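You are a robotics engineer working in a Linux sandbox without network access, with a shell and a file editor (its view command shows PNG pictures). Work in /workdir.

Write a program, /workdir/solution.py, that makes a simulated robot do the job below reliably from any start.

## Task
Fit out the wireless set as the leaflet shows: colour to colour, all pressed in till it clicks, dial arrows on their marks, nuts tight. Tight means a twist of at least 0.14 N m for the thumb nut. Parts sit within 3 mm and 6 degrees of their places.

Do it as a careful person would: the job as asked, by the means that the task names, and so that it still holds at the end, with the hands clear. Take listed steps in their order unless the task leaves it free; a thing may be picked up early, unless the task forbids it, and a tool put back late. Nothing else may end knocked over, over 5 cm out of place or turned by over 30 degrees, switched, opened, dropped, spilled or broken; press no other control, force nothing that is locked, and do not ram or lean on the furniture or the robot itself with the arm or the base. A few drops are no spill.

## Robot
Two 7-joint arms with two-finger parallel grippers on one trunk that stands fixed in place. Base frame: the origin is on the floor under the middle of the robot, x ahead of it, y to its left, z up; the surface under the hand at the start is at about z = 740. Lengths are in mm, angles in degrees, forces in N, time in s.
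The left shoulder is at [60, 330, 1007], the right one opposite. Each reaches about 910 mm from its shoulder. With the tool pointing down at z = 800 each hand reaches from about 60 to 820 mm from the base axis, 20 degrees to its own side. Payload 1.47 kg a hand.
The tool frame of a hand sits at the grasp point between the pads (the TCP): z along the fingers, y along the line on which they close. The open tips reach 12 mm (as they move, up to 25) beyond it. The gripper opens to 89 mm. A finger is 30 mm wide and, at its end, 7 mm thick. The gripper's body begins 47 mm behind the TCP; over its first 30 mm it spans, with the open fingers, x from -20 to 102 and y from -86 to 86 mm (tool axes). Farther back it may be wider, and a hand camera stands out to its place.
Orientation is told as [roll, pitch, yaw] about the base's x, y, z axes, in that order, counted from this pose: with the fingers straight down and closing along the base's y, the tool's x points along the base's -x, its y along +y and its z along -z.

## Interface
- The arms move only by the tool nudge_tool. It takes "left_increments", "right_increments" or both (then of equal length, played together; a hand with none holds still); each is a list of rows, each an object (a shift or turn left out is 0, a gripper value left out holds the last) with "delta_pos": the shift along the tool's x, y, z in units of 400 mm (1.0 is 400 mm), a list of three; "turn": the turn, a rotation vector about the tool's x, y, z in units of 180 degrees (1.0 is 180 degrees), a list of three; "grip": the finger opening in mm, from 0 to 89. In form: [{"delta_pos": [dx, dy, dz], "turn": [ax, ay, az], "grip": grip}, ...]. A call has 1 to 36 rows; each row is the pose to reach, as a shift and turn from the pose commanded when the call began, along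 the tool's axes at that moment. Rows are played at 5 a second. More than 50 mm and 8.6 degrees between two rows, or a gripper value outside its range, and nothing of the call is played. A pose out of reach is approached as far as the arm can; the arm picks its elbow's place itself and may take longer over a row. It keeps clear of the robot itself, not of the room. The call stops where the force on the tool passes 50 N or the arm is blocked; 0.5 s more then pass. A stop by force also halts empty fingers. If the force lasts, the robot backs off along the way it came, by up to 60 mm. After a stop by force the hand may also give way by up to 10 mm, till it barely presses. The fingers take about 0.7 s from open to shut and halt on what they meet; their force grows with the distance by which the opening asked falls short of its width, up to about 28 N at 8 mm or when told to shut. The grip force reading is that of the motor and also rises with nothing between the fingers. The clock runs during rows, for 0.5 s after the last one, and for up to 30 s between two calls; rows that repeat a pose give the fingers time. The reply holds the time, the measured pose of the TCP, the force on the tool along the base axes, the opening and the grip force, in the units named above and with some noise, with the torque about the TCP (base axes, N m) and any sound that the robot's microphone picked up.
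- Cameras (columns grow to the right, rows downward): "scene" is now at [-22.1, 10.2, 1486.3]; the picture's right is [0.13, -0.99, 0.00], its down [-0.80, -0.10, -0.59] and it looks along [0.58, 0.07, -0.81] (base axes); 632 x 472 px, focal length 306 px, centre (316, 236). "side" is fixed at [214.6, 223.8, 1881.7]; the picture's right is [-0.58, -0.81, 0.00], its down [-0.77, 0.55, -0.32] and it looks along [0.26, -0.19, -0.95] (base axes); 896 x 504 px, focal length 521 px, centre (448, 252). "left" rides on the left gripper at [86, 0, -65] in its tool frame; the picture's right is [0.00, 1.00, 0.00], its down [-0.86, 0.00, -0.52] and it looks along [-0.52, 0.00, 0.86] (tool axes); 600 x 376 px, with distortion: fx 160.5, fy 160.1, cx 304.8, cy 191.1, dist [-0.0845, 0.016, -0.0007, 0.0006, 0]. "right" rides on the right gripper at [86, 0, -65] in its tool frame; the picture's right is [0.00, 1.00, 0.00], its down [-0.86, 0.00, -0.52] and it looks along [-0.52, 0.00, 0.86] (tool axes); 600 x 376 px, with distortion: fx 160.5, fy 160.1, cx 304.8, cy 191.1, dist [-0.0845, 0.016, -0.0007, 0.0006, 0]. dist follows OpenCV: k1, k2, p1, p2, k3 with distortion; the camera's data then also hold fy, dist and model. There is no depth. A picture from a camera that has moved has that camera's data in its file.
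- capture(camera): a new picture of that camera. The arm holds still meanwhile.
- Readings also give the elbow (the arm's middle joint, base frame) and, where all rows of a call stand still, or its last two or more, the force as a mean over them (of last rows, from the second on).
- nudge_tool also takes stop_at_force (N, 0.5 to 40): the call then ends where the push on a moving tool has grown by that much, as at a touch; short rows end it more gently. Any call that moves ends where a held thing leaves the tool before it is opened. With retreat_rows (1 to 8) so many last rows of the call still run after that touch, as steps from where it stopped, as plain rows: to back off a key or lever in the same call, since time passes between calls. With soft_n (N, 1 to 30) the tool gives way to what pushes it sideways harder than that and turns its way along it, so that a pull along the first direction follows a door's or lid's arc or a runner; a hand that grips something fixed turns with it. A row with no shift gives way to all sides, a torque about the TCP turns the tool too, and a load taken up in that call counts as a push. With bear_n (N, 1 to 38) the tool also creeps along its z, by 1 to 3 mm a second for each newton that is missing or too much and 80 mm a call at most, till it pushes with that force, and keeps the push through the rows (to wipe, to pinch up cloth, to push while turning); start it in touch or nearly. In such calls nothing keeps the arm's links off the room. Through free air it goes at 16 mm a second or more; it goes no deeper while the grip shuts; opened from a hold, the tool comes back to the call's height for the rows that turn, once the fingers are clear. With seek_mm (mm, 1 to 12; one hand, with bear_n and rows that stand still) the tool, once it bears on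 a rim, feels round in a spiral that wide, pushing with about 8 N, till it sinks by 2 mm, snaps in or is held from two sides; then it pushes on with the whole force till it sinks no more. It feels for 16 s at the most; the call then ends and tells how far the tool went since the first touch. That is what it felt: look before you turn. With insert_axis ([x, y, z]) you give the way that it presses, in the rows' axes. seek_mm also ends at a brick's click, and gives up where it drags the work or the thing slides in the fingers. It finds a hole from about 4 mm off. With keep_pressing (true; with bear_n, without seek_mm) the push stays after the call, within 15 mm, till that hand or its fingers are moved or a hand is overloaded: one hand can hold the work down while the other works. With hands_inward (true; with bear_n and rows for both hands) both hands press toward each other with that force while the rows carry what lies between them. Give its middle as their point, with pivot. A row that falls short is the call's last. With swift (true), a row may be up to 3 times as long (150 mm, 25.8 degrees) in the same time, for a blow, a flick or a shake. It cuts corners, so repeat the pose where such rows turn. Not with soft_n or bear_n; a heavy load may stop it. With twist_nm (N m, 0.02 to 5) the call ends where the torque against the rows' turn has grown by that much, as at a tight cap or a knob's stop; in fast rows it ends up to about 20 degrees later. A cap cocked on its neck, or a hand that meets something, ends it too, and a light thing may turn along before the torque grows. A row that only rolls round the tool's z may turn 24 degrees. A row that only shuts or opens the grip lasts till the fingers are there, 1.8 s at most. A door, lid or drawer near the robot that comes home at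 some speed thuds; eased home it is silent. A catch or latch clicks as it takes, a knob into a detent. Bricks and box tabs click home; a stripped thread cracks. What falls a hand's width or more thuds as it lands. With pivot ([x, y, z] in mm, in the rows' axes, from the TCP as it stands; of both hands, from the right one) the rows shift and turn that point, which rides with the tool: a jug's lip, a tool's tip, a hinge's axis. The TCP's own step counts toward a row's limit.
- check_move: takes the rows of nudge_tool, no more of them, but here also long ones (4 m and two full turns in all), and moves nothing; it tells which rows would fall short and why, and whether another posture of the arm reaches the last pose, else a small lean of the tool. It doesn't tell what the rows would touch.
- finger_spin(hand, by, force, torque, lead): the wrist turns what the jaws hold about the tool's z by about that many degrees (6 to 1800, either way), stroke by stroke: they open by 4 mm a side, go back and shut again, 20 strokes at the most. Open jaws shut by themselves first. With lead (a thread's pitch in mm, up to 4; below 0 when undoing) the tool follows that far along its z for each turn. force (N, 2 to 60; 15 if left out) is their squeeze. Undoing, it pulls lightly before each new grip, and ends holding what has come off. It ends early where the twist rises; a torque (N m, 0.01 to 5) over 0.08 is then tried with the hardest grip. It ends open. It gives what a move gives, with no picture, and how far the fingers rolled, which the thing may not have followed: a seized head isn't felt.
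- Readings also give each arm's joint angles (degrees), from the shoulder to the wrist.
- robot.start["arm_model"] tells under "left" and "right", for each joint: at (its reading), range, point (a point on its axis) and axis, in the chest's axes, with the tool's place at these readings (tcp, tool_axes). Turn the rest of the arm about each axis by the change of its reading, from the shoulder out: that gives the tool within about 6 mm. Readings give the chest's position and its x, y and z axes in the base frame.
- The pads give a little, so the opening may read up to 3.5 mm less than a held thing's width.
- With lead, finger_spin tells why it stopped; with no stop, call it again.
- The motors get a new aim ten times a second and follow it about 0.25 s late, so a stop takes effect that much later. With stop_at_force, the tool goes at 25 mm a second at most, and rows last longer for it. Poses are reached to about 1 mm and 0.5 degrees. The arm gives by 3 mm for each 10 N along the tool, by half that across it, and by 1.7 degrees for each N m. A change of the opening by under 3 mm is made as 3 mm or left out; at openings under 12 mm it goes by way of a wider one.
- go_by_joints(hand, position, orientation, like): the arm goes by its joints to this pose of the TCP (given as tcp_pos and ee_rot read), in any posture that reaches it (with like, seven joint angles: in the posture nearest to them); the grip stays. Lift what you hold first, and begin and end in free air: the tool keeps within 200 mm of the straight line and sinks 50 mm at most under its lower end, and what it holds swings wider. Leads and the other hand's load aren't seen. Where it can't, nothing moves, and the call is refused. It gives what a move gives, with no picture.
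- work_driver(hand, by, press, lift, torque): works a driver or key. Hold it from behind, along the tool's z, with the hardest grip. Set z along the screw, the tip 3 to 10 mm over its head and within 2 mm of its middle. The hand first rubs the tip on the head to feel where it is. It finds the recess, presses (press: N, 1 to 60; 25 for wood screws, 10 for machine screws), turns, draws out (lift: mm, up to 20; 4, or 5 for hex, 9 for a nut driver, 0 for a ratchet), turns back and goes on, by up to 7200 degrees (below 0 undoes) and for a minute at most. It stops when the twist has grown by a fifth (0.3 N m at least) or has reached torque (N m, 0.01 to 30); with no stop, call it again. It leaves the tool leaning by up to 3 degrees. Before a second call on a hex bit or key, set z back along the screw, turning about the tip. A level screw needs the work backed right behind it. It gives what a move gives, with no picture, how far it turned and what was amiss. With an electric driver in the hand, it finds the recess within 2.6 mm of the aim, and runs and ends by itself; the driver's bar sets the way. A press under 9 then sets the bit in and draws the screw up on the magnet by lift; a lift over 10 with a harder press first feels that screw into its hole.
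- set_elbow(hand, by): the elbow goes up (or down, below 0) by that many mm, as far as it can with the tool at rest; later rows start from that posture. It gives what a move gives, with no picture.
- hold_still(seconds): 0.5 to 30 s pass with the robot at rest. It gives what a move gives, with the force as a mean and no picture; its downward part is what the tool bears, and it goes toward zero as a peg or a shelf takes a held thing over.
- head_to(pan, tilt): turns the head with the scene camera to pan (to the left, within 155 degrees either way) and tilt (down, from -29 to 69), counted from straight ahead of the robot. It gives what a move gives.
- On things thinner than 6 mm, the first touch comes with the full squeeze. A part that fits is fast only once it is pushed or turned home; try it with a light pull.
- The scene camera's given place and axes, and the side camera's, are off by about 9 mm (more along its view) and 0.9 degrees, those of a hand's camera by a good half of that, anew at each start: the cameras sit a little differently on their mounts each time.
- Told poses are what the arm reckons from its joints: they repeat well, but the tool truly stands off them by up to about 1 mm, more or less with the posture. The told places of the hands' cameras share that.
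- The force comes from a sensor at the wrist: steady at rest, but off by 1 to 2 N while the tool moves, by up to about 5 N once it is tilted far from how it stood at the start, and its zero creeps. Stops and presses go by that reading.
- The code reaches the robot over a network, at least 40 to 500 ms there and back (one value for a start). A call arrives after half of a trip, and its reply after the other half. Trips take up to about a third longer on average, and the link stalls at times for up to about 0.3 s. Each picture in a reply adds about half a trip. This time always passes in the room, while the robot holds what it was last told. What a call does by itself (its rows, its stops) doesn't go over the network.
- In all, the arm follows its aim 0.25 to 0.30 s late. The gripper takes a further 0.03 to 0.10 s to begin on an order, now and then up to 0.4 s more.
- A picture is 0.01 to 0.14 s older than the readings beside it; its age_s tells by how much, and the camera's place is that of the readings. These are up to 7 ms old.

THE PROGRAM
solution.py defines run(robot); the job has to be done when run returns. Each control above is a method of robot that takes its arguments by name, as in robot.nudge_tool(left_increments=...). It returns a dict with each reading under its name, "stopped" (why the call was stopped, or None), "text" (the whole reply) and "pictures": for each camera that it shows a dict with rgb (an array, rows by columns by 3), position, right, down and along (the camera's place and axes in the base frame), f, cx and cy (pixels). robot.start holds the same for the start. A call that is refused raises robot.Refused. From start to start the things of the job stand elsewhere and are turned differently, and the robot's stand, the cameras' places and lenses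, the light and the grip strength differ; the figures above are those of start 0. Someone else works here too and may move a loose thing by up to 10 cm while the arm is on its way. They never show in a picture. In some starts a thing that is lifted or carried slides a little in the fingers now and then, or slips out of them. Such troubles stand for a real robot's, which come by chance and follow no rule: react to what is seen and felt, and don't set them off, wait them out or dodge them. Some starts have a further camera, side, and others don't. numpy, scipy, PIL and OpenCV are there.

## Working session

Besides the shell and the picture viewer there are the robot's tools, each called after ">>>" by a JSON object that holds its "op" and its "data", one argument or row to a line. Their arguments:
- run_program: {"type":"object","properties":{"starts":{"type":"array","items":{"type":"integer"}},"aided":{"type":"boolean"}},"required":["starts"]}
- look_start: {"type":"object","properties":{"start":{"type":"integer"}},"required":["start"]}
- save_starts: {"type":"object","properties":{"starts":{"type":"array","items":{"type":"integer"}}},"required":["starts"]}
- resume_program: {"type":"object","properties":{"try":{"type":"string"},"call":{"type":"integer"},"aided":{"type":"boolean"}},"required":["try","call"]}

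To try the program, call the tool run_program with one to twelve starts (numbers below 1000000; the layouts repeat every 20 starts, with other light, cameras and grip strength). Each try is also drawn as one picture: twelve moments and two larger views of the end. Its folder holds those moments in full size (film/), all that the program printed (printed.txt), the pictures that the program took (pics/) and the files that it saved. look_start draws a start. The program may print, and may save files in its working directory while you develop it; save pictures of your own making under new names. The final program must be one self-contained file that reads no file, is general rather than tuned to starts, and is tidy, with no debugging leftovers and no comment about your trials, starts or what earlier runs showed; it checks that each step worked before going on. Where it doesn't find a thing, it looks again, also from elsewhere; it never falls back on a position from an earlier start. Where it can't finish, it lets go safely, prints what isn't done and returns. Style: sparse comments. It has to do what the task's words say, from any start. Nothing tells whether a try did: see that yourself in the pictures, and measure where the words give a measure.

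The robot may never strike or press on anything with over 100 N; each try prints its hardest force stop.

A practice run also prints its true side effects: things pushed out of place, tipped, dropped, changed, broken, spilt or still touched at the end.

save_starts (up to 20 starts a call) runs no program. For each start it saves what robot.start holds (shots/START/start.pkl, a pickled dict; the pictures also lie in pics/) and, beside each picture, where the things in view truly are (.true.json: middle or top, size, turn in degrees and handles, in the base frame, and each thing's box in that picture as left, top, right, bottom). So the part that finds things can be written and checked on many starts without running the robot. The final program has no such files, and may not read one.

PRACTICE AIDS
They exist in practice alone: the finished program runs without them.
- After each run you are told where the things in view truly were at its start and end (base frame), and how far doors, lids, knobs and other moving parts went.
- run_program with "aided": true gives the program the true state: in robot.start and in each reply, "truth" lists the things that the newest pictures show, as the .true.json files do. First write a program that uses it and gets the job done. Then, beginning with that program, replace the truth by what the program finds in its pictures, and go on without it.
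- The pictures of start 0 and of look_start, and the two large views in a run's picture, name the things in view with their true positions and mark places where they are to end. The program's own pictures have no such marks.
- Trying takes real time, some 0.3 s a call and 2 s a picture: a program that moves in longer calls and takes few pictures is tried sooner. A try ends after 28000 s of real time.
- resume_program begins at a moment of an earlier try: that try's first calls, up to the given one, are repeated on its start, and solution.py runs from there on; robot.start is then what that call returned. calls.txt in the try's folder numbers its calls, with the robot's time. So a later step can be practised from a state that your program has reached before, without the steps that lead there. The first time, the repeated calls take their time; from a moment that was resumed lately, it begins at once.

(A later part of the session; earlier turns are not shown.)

```bash
cd /workdir && cat src/a_geom.py src/b_kin.py src/c_solid.py src/d_view.py src/e_case.py
```

```text
"""Fit out the wireless set: link, nuts, cartridge, knobs, dials, plugs, coils, valves."""
import itertools
from contextlib import suppress
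from dataclasses import dataclass, field
from functools import cached_property

import cv2
import numpy as np
from scipy import ndimage
from scipy.optimize import least_squares
from scipy.spatial.transform import Rotation

X, Y, Z = np.eye(3)
HANDS = ("left", "right")
TOOL_DOWN = np.diag([-1.0, 1.0, -1.0])


# ---------------------------------------------------------------- geometry

def unit(v):
    v = np.asarray(v, float)
    return v / np.maximum(np.linalg.norm(v, axis=-1, keepdims=True), 1e-12)


def dot(a, b):
    return np.sum(np.multiply(a, b), axis=-1)


def wrap(degrees, period=360.0):
    return (degrees + period / 2) % period - period / 2


def spin(axis, degrees):
    """Rotation matrices about unit axes; both arguments broadcast."""
    axis, angle = np.asarray(axis, float), np.radians(degrees)[..., None, None]
    cross = np.cross(np.eye(3), axis[..., None, :])
    return np.eye(3) + np.sin(angle) * cross + (1 - np.cos(angle)) * (cross @ cross)


def turned(rot, v):
    return np.einsum("...ij,...j->...i", rot, v)


def angle_about(axis, a, b):
    return np.degrees(np.arctan2(dot(axis, np.cross(a, b)), dot(a, b) - dot(axis, a) * dot(axis, b)))


def angle_between(a, b):
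    return np.degrees(np.arccos(np.clip(dot(unit(a), unit(b)), -1, 1)))


def align(a, b):
    """The least rotation that takes direction a to direction b."""
    return spin(unit(np.cross(a, b) + 1e-9 * X), angle_between(a, b))


def pose(rot=None, pos=(0, 0, 0)):
    rot, pos = np.eye(3) if rot is None else np.asarray(rot), np.asarray(pos, float)
    out = np.zeros(np.broadcast_shapes(rot.shape[:-2], pos.shape[:-1]) + (4, 4))
    out[..., :3, :3], out[..., :3, 3], out[..., 3, 3] = rot, pos, 1
    return out


def inverse(frame):
    back = np.swapaxes(frame[..., :3, :3], -1, -2)
    return pose(back, -turned(back, frame[..., :3, 3]))


def carry(frame, points):
    return np.asarray(points) @ np.swapaxes(frame[..., :3, :3], -1, -2) + frame[..., None, :3, 3]


def shifted(frame, shift):
    return pose(frame[..., :3, :3], frame[..., :3, 3] + shift)


def twist(six):
    """A pose from a shift (mm) and a rotation vector (degrees)."""
    return pose(Rotation.from_rotvec(six[3:], degrees=True).as_matrix(), six[:3])


def untwist(frame):
    return np.r_[frame[:3, 3], Rotation.from_matrix(frame[:3, :3]).as_rotvec(degrees=True)]


def between(a, b, share):
    return a @ twist(untwist(inverse(a) @ b) * share)


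def from_angles(angles):
    return Rotation.from_euler("xyz", angles, degrees=True).as_matrix() @ TOOL_DOWN


def to_angles(rot):
    m = rot @ TOOL_DOWN
    yaw = np.degrees(np.arctan2(m[1, 0], m[0, 0]))
    m = spin(Z, -yaw) @ m
    return [float(np.degrees(np.arctan2(-m[1, 2], m[1, 1]))), float(np.degrees(np.arctan2(-m[2, 0], m[0, 0]))), float(yaw)]


# ---------------------------------------------------------------- arm kinematics

class Kinematics:
    """Forward and closed-form inverse kinematics of a 7-joint arm with a ball shoulder."""

    def __init__(self, model, chest):
        points, axes, frame = [], [], chest
        for point, axis, at in zip(model["point"], unit(model["axis"]), model["at"]):
            points.append(carry(frame, [point])[0])
            axes.append(frame[:3, :3] @ axis)
            frame = frame @ self.hinge(np.array(point), axis, -at)
        self.points, self.axes = np.array(points), np.array(axes)
        self.tool = frame @ pose(Rotation.from_matrix(np.array(model["tool_axes"]).T).as_matrix(), model["tcp"])
        self.low, self.high = np.array(model["range"], float).T
        self.shoulder = self.points[0]

    @staticmethod
    def hinge(point, axis, degrees):
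        rot = spin(axis, degrees)
        return pose(rot, point - rot @ point)

    def forward(self, q):
        """Tool poses and the seven joints' places for joint angles q[..., 7]."""
        q, frame, places = np.asarray(q, float), np.eye(4), []
        for k in range(7):
            frame = frame @ self.hinge(self.points[k], self.axes[k], q[..., k])
            places.append(turned(frame[..., :3, :3], self.points[k]) + frame[..., :3, 3])
        return frame @ self.tool, np.stack(places, axis=-2)

    def postures(self, tools, step=10.0):
        """All postures for tool poses [n, 4, 4], the last joint sampled: pose index, angles, slack in reach."""
        w, p = self.axes, self.points
        rolls = np.arange(self.low[6] + 5, self.high[6] - 4, step)
        rest = (tools @ inverse(self.tool))[:, None] @ self.hinge(p[6], w[6], -rolls)
        reach = turned(rest[..., :3, :3], p[4]) + rest[..., :3, 3] - self.shoulder
        upper, fore = self.shoulder - p[3], p[4] - p[3]
        a, b, span = np.linalg.norm(upper), np.linalg.norm(fore), np.linalg.norm(reach, axis=-1)
        index, k = np.nonzero((span < a + b - 1) & (span > 150))
        rest, reach, span, q7 = rest[index, k, :3, :3], reach[index, k], span[index, k], rolls[k]
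        middle, folded = (self.low + self.high) / 2, angle_about(w[3], fore, upper)
        q4 = folded + np.sign(wrap(middle[3] - folded)) * np.degrees(np.arccos((a * a + b * b - span ** 2) / (2 * a * b)))
        bend, line, axis6 = spin(w[3], q4), unit(reach), rest @ w[5]
        base = align(bend @ fore - upper, line)
        axis5 = turned(base, bend @ w[4])
        along = dot(axis5, line) * dot(axis6, line)
        c, s = dot(axis5, axis6) - along, dot(np.cross(line, axis5), axis6)
        ratio = -along / np.maximum(np.hypot(c, s), 1e-9)
        found = []
        for side, lean in itertools.product((1, -1), (1, -1)):
            ball = spin(line, np.degrees(np.arctan2(s, c) + side * np.arccos(np.clip(ratio, -1, 1)))) @ base
            q2 = lean * angle_between(ball @ w[2], w[2])
            tip = spin(w[1], q2)
            q1 = angle_about(w[0], tip @ w[2], ball @ w[2])
            q3 = angle_about(w[2], w[1], turned(np.swapaxes(spin(w[0], q1) @ tip, 1, 2), ball @ w[1]))
            wrist = np.swapaxes(ball @ bend, 1, 2) @ rest
            q5 = angle_about(w[4], w[5], wrist @ w[5])
            q6 = angle_about(w[5], w[4], turned(spin(w[4], -q5), wrist @ w[4]))
            q = wrap(np.c_[q1, q2, q3, q4, q5, q6, q7] - middle) + middle
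            good = (np.abs(ratio) <= 1) & (self.margin(q) > 0)
            found.append((index[good], q[good], (a + b - span)[good]))
        return [np.concatenate(column) for column in zip(*found)]

    def margin(self, q):
        return np.min(np.minimum(q - self.low, self.high - q), axis=-1)

# ---------------------------------------------------------------- solids

class Solids:
    """A set of boxes and cylinders (about their z), for clearance and for lines of sight."""

    def __init__(self, frames=(), halves=(), rounded=()):
        self.frames = np.array(frames, float).reshape(-1, 4, 4)
        self.halves = np.array(halves, float).reshape(-1, 3)
        self.rounded = np.array(rounded, bool)

    def __add__(self, other):
        return Solids(np.r_[self.frames, other.frames], np.r_[self.halves, other.halves], np.r_[self.rounded, other.rounded])

    def __getitem__(self, keep):
        return Solids(self.frames[keep], self.halves[keep], self.rounded[keep])

    def moved(self, frame):
        return Solids(frame @ self.frames, self.halves, self.rounded)

    def grown(self, by):
        return Solids(self.frames, np.maximum(self.halves + by, 0.01), self.rounded)

    def local(self, points):
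        back = inverse(self.frames)
        flat = np.reshape(points, (-1, 3)).astype(np.float32)
        return [flat @ back[:, k, :3].T.astype(np.float32) + back[:, k, 3].astype(np.float32) for k in range(3)]

    def distances(self, points):
        x, y, z = np.abs(self.local(points))
        halves = self.halves.astype(np.float32)
        x, y = np.where(self.rounded, np.hypot(x, y), x) - halves[:, 0], np.where(self.rounded, np.float32(-1e4), y - halves[:, 1])
        z = z - halves[:, 2]
        deepest = np.maximum(np.maximum(x, y), z)
        outside = np.sqrt(np.maximum(x, 0) ** 2 + np.maximum(y, 0) ** 2 + np.maximum(z, 0) ** 2)
        return (outside + np.minimum(deepest, 0)).reshape(np.shape(points)[:-1] + (len(halves),))

    def distance(self, points):
        flat, size = np.reshape(points, (-1, 3)), 100000 // (len(self.halves) + 1)
        nearest = [self.distances(flat[k:k + size]).min(axis=-1, initial=1e3) for k in range(0, len(flat) + 1, size)]
        return np.concatenate(nearest).reshape(np.shape(points)[:-1])

    def near(self, point, reach):
        return self[self.distances(point) < reach]

    def hide(self, points, eye):
        """Whether a solid lies between each point and the eye."""
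        start, end = np.array(self.local(points)), np.array(self.local(eye))
        way = end - start + 1e-6
        edges = np.array([(side * self.halves.T[:, None] - start) / way for side in (-1, 1)])
        enter, leave = edges.min(axis=0), edges.max(axis=0)
        a, b = np.sum(way[:2] ** 2, axis=0), np.sum(way[:2] * start[:2], axis=0)
        root = b * b - a * (np.sum(start[:2] ** 2, axis=0) - self.halves[:, 0] ** 2)
        half = np.sqrt(np.maximum(root, 0))
        enter[:2] = np.where(self.rounded, (-b - half) / a, enter[:2])
        leave[:2] = np.where(self.rounded, (-b + half) / a, leave[:2])
        hit = np.maximum(enter.max(axis=0), 0) < np.minimum(leave.min(axis=0), 1)
        return hit.any(axis=1).reshape(np.shape(points)[:-1])


def box(xs, ys, zs):
    low, high = np.sort([xs, ys, zs], axis=1).T
    return Solids([pose(pos=(low + high) / 2)], [(high - low) / 2], [False])


def post(radius, bottom, top, x=0.0, y=0.0):
    return Solids([pose(pos=[x, y, (bottom + top) / 2])], [[radius, radius, (top - bottom) / 2]], [True])


def union(solids):
    return sum(solids, Solids())


def tip_reach(width):
    """How far the finger tips stand beyond the TCP at this opening."""
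    return np.sqrt(55.0 ** 2 - (35.5 - (89 - width) / 2) ** 2) - 30


def gripper_solids(width):
    tip, half = tip_reach(width), width / 2
    solids = box((-21, 21), (-49, 49), (-140, -47))
    for side in (-1, 1):
        solids += box((-15, 15), (side * half, side * (half + 8)), (tip - 42, tip))
        solids += box((-13, 13), (side * (half - 1), side * (half + 17)), (tip - 70, tip - 42))
        solids += box((-10, 10), (side * half, side * (half + 29)), (-75, tip - 53))
        solids += box((-10, 10), (side * half, side * (half + 42)), (-75, tip - 63))
    return solids


# ---------------------------------------------------------------- cameras

# hue and its leeway (degrees), least and most saturation, least and most lightness; all against plain steel
TONES = {
    "none": (0, 999, 9, 9, 9, 9), "red": (0, 16, 0.5, 9, -9, 9), "blue": (111, 26, 0.24, 9, -9, 9), "green": (-128, 24, 0.3, 9, -9, 9),
    "yellow": (-82, 9, 0.38, 9, -1.4, 9), "brass": (-65, 13, 0.39, 9, -9, 9), "orange": (-46, 12, 0.46, 9, -1.5, 9),
    "copper": (-37, 10, 0.42, 9, -1.6, 9), "cream": (0, 999, -1, 0.15, -0.7, 9), "silver": (0, 999, -1, 0.125, -9, 9),
    "black": (0, 999, -1, 0.14, -9, -0.6), "hole": (0, 999, -1, 9, -9, -0.7), "brown": (-18, 19, 0.14, 0.6, -9, -0.75),
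    "pine": (-59, 13, 0.13, 0.42, -0.55, 9), "wood": (-45, 30, 0.11, 0.45, -9, 9), "white": (0, 999, -1, 0.2, -0.7, 9)}
PAINTS, TONE_TABLE = list(TONES), np.array(list(TONES.values()), np.float32).T


def tone(rgb):
    red, green, blue = np.moveaxis(np.log(rgb + np.float32(10)), -1, 0)
    return np.array([(red + green + blue) / 3, red - green, blue - green])


def ramp(value, width):
    return np.clip(0.5 + value / width, 0, 1)


@dataclass(eq=False)
class Camera:
    """How a camera sits off its told place, and the tone in which it shows steel."""
    mount: np.ndarray = field(default_factory=pose)
    steel: tuple = (5.0, 0.0, 0.0)


class View:
    def __init__(self, camera, picture, tool, width):
        axes = np.column_stack([picture["right"], picture["down"], picture["along"]])
        self.told = pose(Rotation.from_matrix(axes).as_matrix(), picture["position"])
        self.camera, self.tool, self.gripper = camera, tool, gripper_solids(width).grown(1.0).moved(tool)
        self.image = np.asarray(picture["rgb"], np.uint8)
        self.focus = np.array([picture["f"], picture.get("fy", picture["f"])], float)
        self.centre = np.array([picture["cx"], picture["cy"]], float) - 0.5
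        self.lens = np.array(picture.get("dist", np.zeros(5)), float)

    @property
    def frame(self):
        return self.told @ self.camera.mount

    @property
    def eye(self):
        return self.frame[:3, 3]

    def project(self, points):
        frame = self.frame
        local = (points - frame[:3, 3]) @ frame[:3, :3]
        depth = np.maximum(local[..., 2], 1e-3)
        x, y = np.clip(local[..., 0] / depth, -5, 5), np.clip(local[..., 1] / depth, -5, 5)
        k1, k2, p1, p2, k3 = self.lens
        r2 = x * x + y * y
        gain = 1 + r2 * (k1 + r2 * (k2 + r2 * k3))
        u = x * gain + 2 * p1 * x * y + p2 * (r2 + 2 * x * x)
        v = y * gain + 2 * p2 * x * y + p1 * (r2 + 2 * y * y)
        return np.stack([u, v], axis=-1) * self.focus + self.centre

    def shows(self, points, cover=Solids()):
        """Whether points lie in the picture, hidden neither by the cover nor by the camera's own gripper."""
        pixels, size = self.project(points), np.array(self.image.shape[1::-1])
        good = (unit(points - self.eye) @ self.frame[:3, 2] > 0.3) & np.all((pixels > 4) & (pixels < size - 5), axis=-1)
        good[good] = ~(cover + self.gripper).hide(points[good], self.eye)
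        return good

    def sample(self, pixels):
        flat = np.asarray(pixels, np.float32).reshape(-1, 2)
        grid = np.r_[flat, np.zeros((1024 - len(flat) % 1024, 2), np.float32)].reshape(-1, 1024, 2)
        values = cv2.remap(self.image, grid, None, cv2.INTER_LINEAR, borderMode=cv2.BORDER_REPLICATE)
        return values.reshape(-1, 3)[:len(flat)].reshape(np.shape(pixels)[:-1] + (3,)).astype(np.float32)

    def tones(self, pixels):
        return [layer - np.float32(steel) for layer, steel in zip(tone(self.sample(pixels)), self.camera.steel)]

    def paint(self, pixels, paints):
        """How well, from 0 to 1, the pixels have these paints (indices into PAINTS)."""
        light, a, b = self.tones(pixels)
        hue, saturation = np.degrees(np.arctan2(b, a)), np.hypot(a, b)
        middle, leeway, pale, vivid, dark, bright = TONE_TABLE[:, paints]
        return (ramp(leeway - np.abs(hue - middle), 10) * ramp(np.minimum(saturation - pale, vivid - saturation), 0.1)
                * ramp(np.minimum(light - dark, bright - light), 0.6))


# ---------------------------------------------------------------- the set

TABLE, TRAY, PANEL = 740.0, 756.0, 818.0
SWATCHES = {"silver": (170, 170, 170), "blue": (40, 70, 170), "orange": (200, 100, 40), "green": (40, 120, 50),
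         "red": (160, 35, 35), "cream": (210, 200, 175), "yellow": (200, 170, 30), "brass": (150, 115, 40)}
VALVE_SOCKETS = [("silver", -135, 78), ("blue", -45, 78), ("silver", 45, 78), ("orange", 135, 78)]
COIL_SOCKETS = [("green", -155, 5), ("red", -95, 5), ("cream", -35, 5)]
PLUG_SOCKETS = [("red", -165, -75), ("yellow", -130, -75), ("blue", -95, -75)]
KNOB_SHAFTS, DIAL_SHAFTS = [(-45, -75), (163, -75)], [(25, -75), (100, -75)]
STUDS, CLIPS = [(90, 5), (160, 5)], (25, 5)

# paint, x, y, radius and level of the disc on the panel, radius and top of the post on it
FITTINGS = ([(paint, x, y, 24, 818.4, 17.7, 835.8) for paint, x, y in VALVE_SOCKETS]
            + [(paint, x, y + dy, 9, 818.4, 5.7, 831) for paint, x, y in COIL_SOCKETS for dy in (-9.6, 9.6)]
            + [(paint, x, y, 11, 818.4, 5.7, 831) for paint, x, y in PLUG_SOCKETS]
            + [("silver", x, y, 8, 820.1, 3, 834) for x, y in KNOB_SHAFTS + DIAL_SHAFTS]
            + [("brass", x, y, 8, 827, 2.5, 844) for x, y in STUDS]
            + [("silver", x, y, 2.7, 819, 0.1, 819) for x in (-179, 179) for y in (-104, 104)])
POSTS = union(post(r, PANEL, top, x, y) for _, x, y, _, _, r, top in FITTINGS[:-4])
CLIP_SOLIDS = union(box((CLIPS[0] + 18.5 * side, CLIPS[0] + 31 * side), (CLIPS[1] - 9, CLIPS[1] + 9), (PANEL, 839)) for side in (-1, 1))
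CASE = box((-195, 195), (-120, 120), (TABLE, PANEL))


def circle(count):
    angles = np.linspace(0, 2 * np.pi, count, endpoint=False)
    return np.c_[np.cos(angles), np.sin(angles), np.zeros(count)]


def level_grid(frame, half_x, half_y, z, step):
    xs, ys = np.meshgrid(np.arange(-half_x, half_x + 1e-3, step), np.arange(-half_y, half_y + 1e-3, step))
    return carry(frame, np.dstack([xs, ys, np.full(xs.shape, z)]))


def detail(image, fine, coarse):
    return cv2.GaussianBlur(image, (0, 0), fine) - cv2.GaussianBlur(image, (0, 0), coarse)


def spot_case(views, step=4):
    """The case's frame, from where the pattern of its fittings matches best, and that match."""
    pattern = np.full((241, 391, 3), 50, np.float32)
    for paint, x, y, radius, _, inner, _ in FITTINGS:
        cv2.circle(pattern, (round(x + 195), round(y + 120)), round(radius), SWATCHES[paint], -1)
        cv2.circle(pattern, (round(x + 195), round(y + 120)), round(inner * 0.7), (60, 50, 30), -1)
    pattern = detail(pattern, step, 4 * step)[4:-4:step, 3:-3:step]
    best = (-1, None)
    for yaw in range(0, 360, 3):
        grid = level_grid(pose(spin(Z, yaw), [550, 100, 0]), 560, 560, PANEL + 6, step)
        match = 0
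        for view in views:
            plan = detail(view.sample(view.project(grid)), 0.8, 4)
            match = match + cv2.dilate(np.maximum(cv2.matchTemplate(plan, pattern, cv2.TM_CCOEFF_NORMED), 0), np.ones((2, 2))) ** 2
        row, col = np.unravel_index(match.argmax(), match.shape)
        centre = grid[row + pattern.shape[0] // 2, col + pattern.shape[1] // 2]
        if match.max() > best[0]:
            best = (match.max(), pose(spin(Z, yaw), centre * (1, 1, 0)))
    return best[1], np.sqrt(best[0] / len(views))


def edge_normals(view, points, tangents, outward):
    """Pixels of outline points, and the outline's normals in the picture."""
    pixels = view.project(points)
    along = unit(view.project(points + 0.1 * tangents) - pixels)
    normals = along[..., ::-1] * (1, -1)
    return pixels, normals * np.sign(dot(normals, view.project(points + 0.1 * outward) - pixels))[..., None]


def strongest(strength, offsets):
    """The offset of each row's peak, to a fraction of a step, and its height (0 at a row's end)."""
    strength = ndimage.gaussian_filter1d(strength, 1.0, axis=1)
    peak, rows = strength.argmax(axis=1), np.arange(len(strength))
    k = np.clip(peak, 1, len(offsets) - 2)
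    a, b, c = strength[rows, k - 1], strength[rows, k], strength[rows, k + 1]
    fraction = np.clip(0.5 * (a - c) / np.minimum(a - 2 * b + c, -1e-6), -1, 1)
    return offsets[k] + fraction * (offsets[1] - offsets[0]), np.where(k == peak, b, 0)


def panel_edges(view, case, reach, cover=Solids()):
    """Rim points of the fittings (case frame) with the edges that the picture shows near them."""
    ring = circle(24)
    rims = [(x, y, z, r) for _, x, y, r, z, _, _ in FITTINGS]
    if reach < 4:
        rims += [(x, y, top, r) for _, x, y, _, _, r, top in FITTINGS if r > 5]
    rims = np.array(rims)
    points = (rims[:, None, :3] + rims[:, None, 3:] * ring).reshape(-1, 3)
    outward = np.tile(ring, (len(rims), 1))
    eye = carry(inverse(case), [view.eye])[0]
    far_side = dot(outward, unit(eye - points)) < 0.1
    world, out = carry(case, points), outward @ case[:3, :3].T
    good = (far_side | (points[:, 2] < 825)) & (np.linalg.norm(points - eye, axis=1) < 300)
    good &= ~(POSTS + cover).hide(points + 0.3 * Z - 1.2 * outward * (points[:, 2:] < 825), eye) & view.shows(world)
    pixels, normals = edge_normals(view, world[good], np.cross(Z, out[good]), out[good])
    offsets = np.arange(-reach - 1, reach + 1.01, 0.5)
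    profile = view.sample(pixels[:, None] + normals[:, None] * offsets[:, None])
    drop = profile[:, :-4] - profile[:, 4:]
    shift, height = strongest(np.linalg.norm(drop, axis=2) * (drop.max(axis=2) > -drop.min(axis=2)), offsets[2:-2])
    found = height > 25
    return points[good][found], (pixels + normals * shift[:, None])[found], normals[found]


def calibrate(views, case, cameras=(), reaches=(12, 9, 7, 5, 4, 3, 2, 2), cover=Solids()):
    """Fit the case's frame, and these cameras, to the views; gives the frame and which of the edges agree."""
    def apply(x):
        for camera, six in zip(cameras, x[4:].reshape(-1, 6)):
            camera.mount = twist(six)
        return case @ twist([x[0], x[1], 0, 0, 0, x[2]])

    def misfit(x):
        frame = apply(x)
        errors = [dot(view.project(carry(frame, points)) - pixels, normals) + x[3] for view, (points, pixels, normals) in zip(views, edges)]
        return np.concatenate(errors + [x / spread])

    spread = np.r_[np.multiply((1, 1, 0.1), reaches[0] ** 2 / 7), 0.3, np.tile([6, 6, 10, 0.7, 0.7, 0.7], len(cameras))]
    x = np.zeros(len(spread))
    for reach in reaches:
        edges = [panel_edges(view, apply(x), reach, cover) for view in views]
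        fit = least_squares(misfit, x, loss="cauchy", f_scale=max(0.3, reach / 6), max_nfev=8, x_scale=spread)
        x = fit.x
    return apply(x), np.abs(fit.fun[:-len(x)]) < 0.6


def balance(views, case, camera):
    """Take the camera's tone of steel from the washers under the shafts."""
    washers = carry(case, np.concatenate([circle(16) * 5.7 + (x, y, 821) for x, y in KNOB_SHAFTS + DIAL_SHAFTS]))
    colours = [view.sample(view.project(washers[view.shows(washers, POSTS.moved(case)) & (np.linalg.norm(washers - view.eye, axis=1) < 240)]))
               for view in views if view.camera is camera]
    camera.steel = tone(np.median(np.concatenate(colours), axis=0))
```

```bash
cd /workdir && cat src/f_shape.py src/g_fit.py src/h_room.py
```

```text
# ---------------------------------------------------------------- shapes

class Shape:
    """What a part looks like: its sharp or painted rims, its round flanks, and samples of its skin."""

    def __init__(self, spacing):
        self.spacing, self.solids = spacing, Solids()
        self.rims, self.flanks, self.skin = np.zeros((0, 20)), np.zeros((0, 11)), np.zeros((0, 8))

    def add_rims(self, points, tangents, faces):
        """Each of the two faces is a normal, a way from the rim into it, and a paint."""
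        columns = [points, tangents] + [c for normal, into, paint in faces for c in (normal, into, [PAINTS.index(paint)])]
        self.rims = np.r_[self.rims, np.hstack([np.broadcast_to(c, (len(points), np.shape(c)[-1])) for c in columns])]

    def add_skin(self, points, normals, paint, area):
        rest = np.tile([PAINTS.index(paint), area / len(points)], (len(points), 1))
        self.skin = np.r_[self.skin, np.c_[points, np.broadcast_to(normals, points.shape), rest]]

    def lathe(self, profile, frame=np.eye(4), solid=True):
        """A turned piece; the profile lists radius, height and the paint that follows, outside to its right."""
        rot, corners = frame[:3, :3], np.array([corner[:2] for corner in profile], float)
        ways, lengths = unit(np.diff(corners, axis=0)), np.linalg.norm(np.diff(corners, axis=0), axis=1)

        def ring(r, z, least):
            out = circle(max(least, round(6.3 * r / self.spacing)))
            return carry(frame, out * r + z * Z), lambda dr, dz: (out * dr + dz * Z) @ rot.T

        for k, (dr, dz) in enumerate(ways):
            paint, count = profile[k][2], max(1, round(lengths[k] / self.spacing))
            (r, z), before = corners[k], ways[k - 1]
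            if k and (before @ ways[k] < 0.85 or paint != profile[k - 1][2]):
                points, along = ring(r, z, 8)
                faces = [(along(before[1], -before[0]), along(*-before), profile[k - 1][2]), (along(dz, -dr), along(dr, dz), paint)]
                self.add_rims(points, np.cross(rot[:, 2], along(1, 0)), faces)
            for r, z in corners[k] + np.outer((np.arange(count) + 0.5) / count * lengths[k], ways[k]):
                points, along = ring(r, z, 6)
                self.add_skin(points[::2], along(dz, -dr)[::2], paint, 6.3 * r * lengths[k] / count)
                if dz > 0.3:
                    rows = [np.r_[carry(frame, [z * Z])[0], rot[:, 2], r, dz, -dr, side, PAINTS.index(paint)] for side in (-1, 1)]
                    self.flanks = np.r_[self.flanks, rows]
            if dz > 0.3 and solid:
                self.solids += post(corners[k:k + 2, 0].mean(), *corners[k:k + 2, 1]).moved(frame)
        return self

    def block(self, xs, ys, zs, paint):
        solid = box(xs, ys, zs)
        centre, half = solid.frames[0, :3, 3], solid.halves[0]
        for k, (a, b) in itertools.product(range(3), itertools.product((-1, 1), repeat=2)):
            along, first, second = np.roll(np.eye(3), -k, axis=0) * [[1], [a], [b]]
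            count = max(2, round(2 * half[k] / self.spacing))
            line = centre + np.outer(((np.arange(count) + 0.5) / count * 2 - 1) * half[k], along)
            self.add_rims(line + (first + second) * half, along, [(first, -second, paint), (second, -first, paint)])
            self.add_skin(line + (first + second / 2) * half, first, paint, 2 * half[k] * abs(second @ half))
        self.solids += solid
        return self

    def decal(self, corners, spots, z, paint, ground):
        """A painted polygon, counter-clockwise, on a face that looks up; the spots lie well inside it."""
        corners = np.c_[corners, np.full(len(corners), z)]
        self.skin = self.skin[(np.abs(self.skin[:, 2] - z) > 0.6) | (np.abs(self.skin[:, 0]) > 7)]
        self.add_skin(np.c_[spots, np.full(len(spots), z)], Z, paint, 300)
        for a, b in zip(corners, np.roll(corners, -1, axis=0)):
            count, inward = round(np.linalg.norm(b - a) / 2.5), np.cross(Z, unit(b - a))
            self.add_rims(a + np.outer((np.arange(count) + 0.5) / count, b - a), unit(b - a), [(Z, inward, paint), (Z, -inward, ground)])
        return self

    @cached_property
    def hull(self):
        points = np.r_[self.rims[:, :3], self.skin[:, :3]]
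        return points[self.solids.distance(points) < 3]

    def covered(self, points, eyes):
        return self.solids.grown(-0.6).hide(points, np.broadcast_to(eyes, points.shape))

    def outline(self, eyes):
        """For eyes[n, 3] in the shape's frame: edge points, tangents, outward ways, paints inside and outside, and which are seen."""
        eyes = eyes[:, None]
        rims = np.broadcast_to(self.rims, (len(eyes),) + self.rims.shape)
        sight = unit(eyes - rims[..., :3])
        first, second = dot(sight, rims[..., 6:9]), dot(sight, rims[..., 13:16])
        face = np.where((first > second)[..., None], rims[..., 6:20], np.roll(rims[..., 6:20], 7, axis=-1))
        beyond = np.where(np.minimum(first, second) > 0.05, face[..., 13], 0)
        centre, axis, (r, nr, nz, side, paint) = self.flanks[:, :3], self.flanks[:, 3:6], self.flanks[:, 6:].T
        height = dot(eyes - centre, axis)
        toward = eyes - centre - height[..., None] * axis
        cos = (r * nr - height * nz) / (nr * np.linalg.norm(toward, axis=-1) + 1e-6)
        out = unit(toward) * cos[..., None] + np.cross(axis, unit(toward)) * (side * np.sqrt(np.maximum(1 - cos ** 2, 0)))[..., None]
        rows = [(rims[..., :3], centre + out * r[:, None]),
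                (rims[..., 3:6], axis * nr[:, None] - out * nz[:, None]),
                (-face[..., 3:6], out * nr[:, None] + axis * nz[:, None]),
                (face[..., 6], paint + 0 * cos), (beyond, 0 * cos),
                (np.maximum(first, second) > 0.12, np.abs(cos) < 0.97)]
        points, tangents, outward, inside, outside, seen = (np.concatenate(pair, axis=1) for pair in rows)
        seen &= ~self.covered(points + unit(eyes - points), eyes)
        return points, tangents, outward, inside.astype(int), outside.astype(int), seen


def coil_shape(paint, radius):
    shape = Shape(7).lathe([(14.5, 0, "none"), (14.5, -9.5, paint), (radius, -9.5, paint), (radius, 9.5, paint), (14.5, 9.5, "none"),
                            (14.5, 0, "none")], pose(spin(Y, 90)))
    shape.block((-7, 7), (-15.5, 15.5), (-radius - 13.5, 4 - radius), "black")
    for y in (-9.6, 9.6):
        shape.lathe([(0, 0, "brass"), (1.8, 0, "brass"), (1.8, 12, "none")], pose(pos=[0, y, -radius - 25.5]), solid=False)
    return shape


def plug_shape(paint):
    return Shape(4).lathe([(0, -19, "brass"), (1.8, -19, "brass"), (1.8, -8, paint), (6.5, -8, paint), (7, 5, paint), (6.9, 16, paint),
                           (5.2, 18.7, paint), (0, 18.7, paint)])


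def valve_shape(paint, stretch):
    bulb = [(12.9, -20.5), (13.6, -14), (16.5, -4.5), (20, 8), (21.6, 18), (20.7, 26), (17.5, 33), (11.5, 39), (2, 42.3), (1.3, 46), (0, 46.3)]
    return Shape(7).lathe([(0, -48, "brown"), (12.9, -48, "brown")] + [(r, (z + 20.5) * stretch - 20.5, paint) for r, z in bulb])


COIL_RADII = {"green": 36, "red": 32, "cream": 28}
SHAPES = {
    "link": Shape(6).block((-45, 45), (-7.9, 7.9), (-2.4, 2.4), "copper"),
    "nut": Shape(3.5).lathe([(0, -7.5, "hole"), (2.2, -7.5, "brass"), (7, -7.5, "brass"), (7, -3.3, "brass"), (10.8, -3.3, "brass"),
                             (11, 7.5, "brass"), (2.2, 7.5, "hole"), (0, 7.5, "hole")]),
    "cartridge": Shape(4).lathe([(0, -28.3, "silver"), (5.6, -28.3, "silver"), (5.7, -18.4, "cream"), (6.1, -17, "cream"), (6.1, 17, "cream"),
                                 (5.7, 18.4, "silver"), (5.6, 28.3, "silver"), (0, 28.3, "silver")]),
    "knob": Shape(4).lathe([(0, -11.3, "hole"), (2.5, -11.3, "cream"), (12, -11.3, "cream"), (12, 10.6, "cream"), (0, 11.5, "cream")]),
    "dial": Shape(7).lathe([(0, -11.3, "black"), (30.8, -11.3, "black"), (30.8, -9.8, "black"), (16.8, -7.8, "black"), (16.7, 10.3, "black"),
                            (0, 11, "black")]).decal([(0, 14), (-5.6, 3), (-2.3, 3), (-2.3, -12), (2.3, -12), (2.3, 3), (5.6, 3)],
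                                                     [(0, 9), (-2.2, 5.5), (2.2, 5.5), (0, 0), (0, -5), (0, -9)], 11, "white", "black"),
    **{f"{paint} plug": plug_shape(paint) for paint, _, _ in PLUG_SOCKETS},
    **{f"{paint} coil": coil_shape(paint, radius) for paint, radius in COIL_RADII.items()},
    "silver valve": valve_shape("silver", 1), "blue valve": valve_shape("blue", 1), "orange valve": valve_shape("orange", 1.2),
}


# ---------------------------------------------------------------- fitting shapes to pictures

def sightlines(shape, frames, view, cover):
    """The outline points of the shape at frames[n] that the view shows, with the way across each edge."""
    points, tangents, outward, inside, outside, seen = shape.outline(carry(inverse(frames), [view.eye])[:, 0])
    which, rot = np.nonzero(seen)[0], frames[np.nonzero(seen)[0], :3, :3]
    points = turned(rot, points[seen]) + frames[which, :3, 3]
    across = unit(np.cross(points - view.eye, turned(rot, tangents[seen])))
    across *= np.sign(dot(across, turned(rot, outward[seen])))[:, None]
    good = view.shows(points, cover)
    pixels = view.project(points[good])
    stride = (view.project((points + 0.1 * across)[good]) - pixels) * 10
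    return which[good], points[good], across[good], pixels, stride, inside[seen][good], outside[seen][good]


def edge_strength(view, pixels, gap, inside, outside):
    """How well the picture shows an edge from one paint to the other at pixels[n, k], looking a gap to both sides."""
    inner, outer = view.sample(pixels - gap), view.sample(pixels + gap)
    contrast = np.linalg.norm(inner - outer, axis=-1) / (np.mean(inner + outer, axis=-1) / 2 + 60)
    inside, outside = inside[:, None], outside[:, None]
    own, past = view.paint(pixels - 1.5 * gap, inside), view.paint(pixels + 1.5 * gap, np.where(outside > 0, outside, inside))
    return contrast, (0.15 + 0.85 * own) * np.where(outside > 0, 0.15 + 0.85 * past, 1 - 0.7 * past)


def refine(shape, frames, views, reaches, cover=Solids(), stiffness=None):
    """Pull poses frames[n] onto the edges in the views, searching ever less far (mm)."""
    start = frames
    stiffness = np.diag([0.01] * 3 + [0.002] * 3) if stiffness is None else stiffness
    for reach in reaches:
        rows = []
        for view in views:
            which, points, across, pixels, stride, inside, outside = sightlines(shape, frames, view, cover)
            scale, offsets = np.linalg.norm(stride, axis=1), np.linspace(-reach, reach, 17)
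            gap = unit(stride) * np.maximum(1, scale * reach / 8)[:, None]
            contrast, match = edge_strength(view, pixels[:, None] + stride[:, None] * offsets[:, None], gap[:, None], inside, outside)
            match = ndimage.maximum_filter1d(match, 3, axis=1)
            shift, height = strongest(contrast ** 0.5 * match * (1 - 0.4 * (offsets / reach) ** 2), offsets)
            lever = np.radians(np.cross(points - frames[which, :3, 3], across))
            rows.append(np.c_[which, across, lever, shift, np.minimum(height / 0.4, 1) ** 3 * scale ** 2])
        rows = np.concatenate(rows)
        which, slope, shift, trust = rows[:, 0].astype(int), rows[:, 1:7], rows[:, 7], rows[:, 8]
        member = (which == np.arange(len(frames))[:, None]).astype(float)
        drift = np.c_[frames[:, :3, 3] - start[:, :3, 3], Rotation.from_matrix(frames[:, :3, :3] @ start[:, :3, :3].swapaxes(1, 2)).as_rotvec(degrees=True)]
        step = np.zeros((len(frames), 6))
        for tolerance in (0.8, 0.4, 0.3):
            weights = member * trust / (1 + ((dot(slope, step[which]) - shift) / (tolerance * reach)) ** 2)
            normal = (weights @ (slope[:, :, None] * slope[:, None]).reshape(-1, 36)).reshape(-1, 6, 6)
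            step = np.linalg.solve(normal + stiffness + 0.01 * np.eye(6), (weights @ (slope * shift[:, None]) - drift @ stiffness)[..., None])[..., 0]
        frames = pose(Rotation.from_rotvec(step[:, 3:], degrees=True).as_matrix() @ frames[:, :3, :3], frames[:, :3, 3] + step[:, :3])
    return frames


def edge_score(shape, frames, views, cover=Solids(), slack=0.0):
    """The share of each pose's outline that the views bear out."""
    total, count = np.zeros((2, len(frames)))
    for view in views:
        which, _, _, pixels, stride, inside, outside = sightlines(shape, frames, view, cover)
        gap = unit(stride) * (1 + slack * np.linalg.norm(stride, axis=1, keepdims=True))
        contrast, match = edge_strength(view, pixels[:, None], gap[:, None], inside, outside)
        weight = np.where(inside == outside, 0.08, 1) * np.linalg.norm(stride, axis=1)
        total += np.bincount(which, weight * (match * contrast / (contrast + 0.15))[:, 0], len(frames))
        count += np.bincount(which, weight, len(frames))
    return total / (count + 5)


def skin_points(shape, frames, view, cover):
    points, normals, paints, areas = shape.skin[:, :3], shape.skin[:, 3:6], shape.skin[:, 6].astype(int), shape.skin[:, 7]
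    eyes = carry(inverse(frames), [view.eye])
    facing = dot(unit(eyes - points), normals)
    which, k = np.nonzero((facing > 0.3) & (paints > 0) & ~shape.covered(points + normals + 0 * eyes, eyes))
    world = turned(frames[which, :3, :3], points[k]) + frames[which, :3, 3]
    good = view.shows(world, cover)
    weight = areas[k] * facing[which, k] / np.sum((world - view.eye) ** 2, axis=1) * view.focus[0] ** 2
    return which[good], view.project(world[good]), paints[k][good], weight[good]


def skin_score(shape, frames, views, cover=Solids()):
    """How well each pose's skin has its paints in the views; small patches count for more than their area."""
    total, seen = np.zeros((2, len(frames) * len(PAINTS)))
    for view in views:
        which, pixels, paints, weight = skin_points(shape, frames, view, cover)
        total += np.bincount(which * len(PAINTS) + paints, weight * view.paint(pixels, paints), len(total))
        seen += np.bincount(which * len(PAINTS) + paints, weight, len(total))
    total, seen = total.reshape(len(frames), -1), seen.reshape(len(frames), -1)
    return np.sum(total / np.sqrt(seen + 1e-6), axis=1) / (np.sum(np.sqrt(seen), axis=1) + 1)


def resting_turns(tilts, step):
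    """Rotations that lean a part's axis by each of these tilts toward all sides."""
    return np.array([spin(Z, yaw) @ spin(Y, tilt) for tilt in tilts
                     for yaw in np.linspace(0, 360, max(1, round(360 * np.sin(np.radians(tilt)) / step)), endpoint=False)])


# ---------------------------------------------------------------- the work place

LEVEL = np.diag([0.01, 0.01, 1e5, 1e5, 1e5, 0.01])
TRAY_SHAPE, RACK_SHAPE = Shape(20).block((-160, 160), (-95, 95), (-16, 0), "pine"), Shape(6)
for ring in itertools.product((36, 121), (-42.5, 42.5)):
    RACK_SHAPE.lathe([(20.5, 0, "pine"), (20.5, 6, "pine"), (15, 6, "pine"), (15, 0, "pine")], pose(pos=[*ring, 0]))


def blend(views, points, read, cover, reach=1e4, wanted=None):
    """The mean of what read(view, pixels) gives at each point, the near views counting most, and its weight."""
    total, weight = 0, np.zeros(points.shape[:-1] + (1,), np.float32)
    for view in views:
        distance = np.linalg.norm(points - view.eye, axis=-1)
        seen = distance < reach
        if wanted:
            seen[seen] = wanted(view.eye, points[seen])
        seen[seen] = view.shows(points[seen], cover)
        trust = (250 / np.maximum(distance[seen, None], 220)) ** 3
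        values = read(view, view.project(points[seen])[:, None])
        total = total + np.zeros(points.shape[:-1] + values.shape[1:], np.float32)
        total[seen] += trust * values
        weight[seen] += trust
    return total / (weight + 0.01), weight[..., 0]


def painted(*paints):
    return lambda view, pixels: view.paint(pixels, np.array([PAINTS.index(paint) for paint in paints]))


def corners_of(solids):
    signs = np.array(list(itertools.product((-1, 1), repeat=3)))
    return carry(solids.frames, solids.halves[:, None] * signs).reshape(-1, 3)


def leaning_wall(x, right, left):
    """What bounds a card stand whose foot begins at x."""
    return box((0, 400), (right, left), (0, 268)).moved(pose(spin(Y, 9), [x, 0, TABLE]))


def find_trays(views, case, step=5):
    """Frames of the tops of the two trays: the oblongs of pine that stand out best."""
    layer, weight = blend(views, level_grid(pose(pos=case[:3, 3]), 800, 800, TRAY, step), painted("pine"), CASE.moved(case))
    known = (weight > 0.01).astype(np.float32)
    layer, (a, b), found = np.dstack([layer[..., 0] * known, known]), (160 // step, 95 // step), []
    for yaw in range(-90, 90, 3):
        square = cv2.warpAffine(layer, cv2.getRotationMatrix2D((800 / step, 800 / step), yaw, 1), known.shape)

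        def mean(along, across, dx=0, dy=0):
            sums = np.roll(cv2.blur(square, (along, across)), (-dy, -dx), axis=(0, 1))
            return (sums[..., 0] + 0.03) / (sums[..., 1] + 0.06)

        sides = [mean(3, 2 * b, dx=s * (a - 1)) - mean(3, 2 * b, dx=s * (a + 2)) for s in (-1, 1)]
        sides += [mean(2 * a, 3, dy=s * (b - 1)) - mean(2 * a, 3, dy=s * (b + 2)) for s in (-1, 1)]
        score = np.mean(sides, axis=0) + np.min(sides, axis=0) + mean(2 * a, 2 * b) / 2
        for row, col in np.argwhere((score == cv2.dilate(score, np.ones((31, 31)))) & (score > 0.5)):
            place = case[:3, 3] + spin(Z, yaw) @ [col * step - 800, row * step - 800, TRAY]
            found.append((score[row, col], pose(spin(Z, yaw), place)))
    trays = []
    for _, frame in sorted(found, key=lambda item: -item[0]):
        if len(trays) < 2 and all(np.linalg.norm(frame[:3, 3] - other[:3, 3]) > 200 for other in trays):
            trays.append(frame)
    return np.array(trays).reshape(-1, 4, 4)


class Room:
    """The table with the case and the trays on it, and the bounds within which the hands keep."""

    def __init__(self, case, trays):
        self.case, self.trays, self.extras = case, trays, Solids()
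        low, high = self.spread()
        self.near, self.right, self.left, self.far = low[0] - 150, low[1] - 150, high[1] + 150, high[0]
        self.back = leaning_wall(self.far - 5, -2000, 2000)

    def blocks(self):
        return CASE.moved(self.case) + union(TRAY_SHAPE.solids.moved(tray) for tray in self.trays)

    def spread(self):
        return np.sort(corners_of(self.blocks()), axis=0)[[0, -1]]

    def ground(self):
        table = box((self.near - 6, self.far + 400), (self.right - 6, self.left + 6), (TABLE - 60, TABLE))
        return table + self.blocks() + self.extras + (POSTS + CLIP_SOLIDS).moved(self.case)

    def walls(self):
        beside = [box((0, 1500), (edge + way * gap, edge + way * 900), (0, top))
                  for edge, way in ((self.right, -1), (self.left, 1)) for gap, top in ((50, 800), (260, 1100))]
        return self.back + union(beside)

    def level(self, points):
        """The height of the table, tray or panel at these places."""
        blocks = self.blocks()
        over = blocks.distances(points * (1, 1, 0) + (TABLE + 8) * Z) < 0
        return np.max(np.where(over, blocks.frames[:, 2, 3] + blocks.halves[:, 2], TABLE), axis=-1)

    def inside(self, points, by=0.0):
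        return (points[..., 0] > self.near + by) & (points[..., 1] > self.right + by) & (points[..., 1] < self.left - by)

    def measure(self, views, step=3):
        """Refine the trays, and find the valve rack and the table's edges."""
        self.trays = refine(TRAY_SHAPE, self.trays, views, (10, 6, 4, 3, 2), CASE.moved(self.case), LEVEL)
        racks = np.concatenate([self.trays, self.trays @ pose(spin(Z, 180))])
        self.extras = RACK_SHAPE.solids.moved(racks[edge_score(RACK_SHAPE, racks, views).argmax()])
        low, high = self.spread()
        grid = level_grid(pose(pos=(low + high) / 2 * (1, 1, 0)), 450, 900, TABLE, step)
        wood, weight = blend(views, grid, painted("wood"), self.blocks().grown(2))
        wood, xs, ys = np.where(weight > 0.01, wood[..., 0], 0.5), grid[0, :, 0], grid[:, 0, 1]

        def edge(places, share, start, way):
            beyond = places[(way * (places - start) > 10) & (share < 0.3)]
            return way * np.min(way * beyond, initial=way * start + 250)

        self.near, self.far = edge(xs, wood[(ys > low[1]) & (ys < high[1])].mean(axis=0), low[0], -1), high[0]
        share = wood[:, (xs > low[0]) & (xs < high[0])].mean(axis=1)
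        self.right, self.left = edge(ys, share, low[1], -1), edge(ys, share, high[1], 1)

    def measure_back(self, views, cover, step=3):
        """Wall off what is not bare wood behind the work."""
        grid = level_grid(pose(pos=[self.far + 30, (self.left + self.right) / 2, 0]), 120, (self.left - self.right) / 2 - 15, TABLE, step)
        red, weight = blend(views, grid, lambda view, pixels: view.tones(pixels)[1], self.blocks().grown(2) + cover.grown(4))
        red, xs, ys, seen = red[..., 0], grid[0, :, 0], grid[:, 0, 1], weight > 0.02
        other = seen & (red < 0.45 * np.median(red[seen & (xs < self.far - 20)])) & (xs > self.far - 6)
        other = ndimage.binary_opening(other, np.ones((3, 2)))
        starts = ndimage.grey_closing(np.where(other, xs, xs[-1]).min(axis=1), 21, mode="nearest")
        starts = ndimage.grey_opening(starts, 11, mode="nearest") // 6 * 6
        cuts = np.r_[0, np.nonzero(np.diff(starts))[0] + 1, len(ys) - 1]
        self.back = union(leaning_wall(starts[a], ys[a] - 5, ys[b] + 5) for a, b in zip(cuts, cuts[1:]))
```

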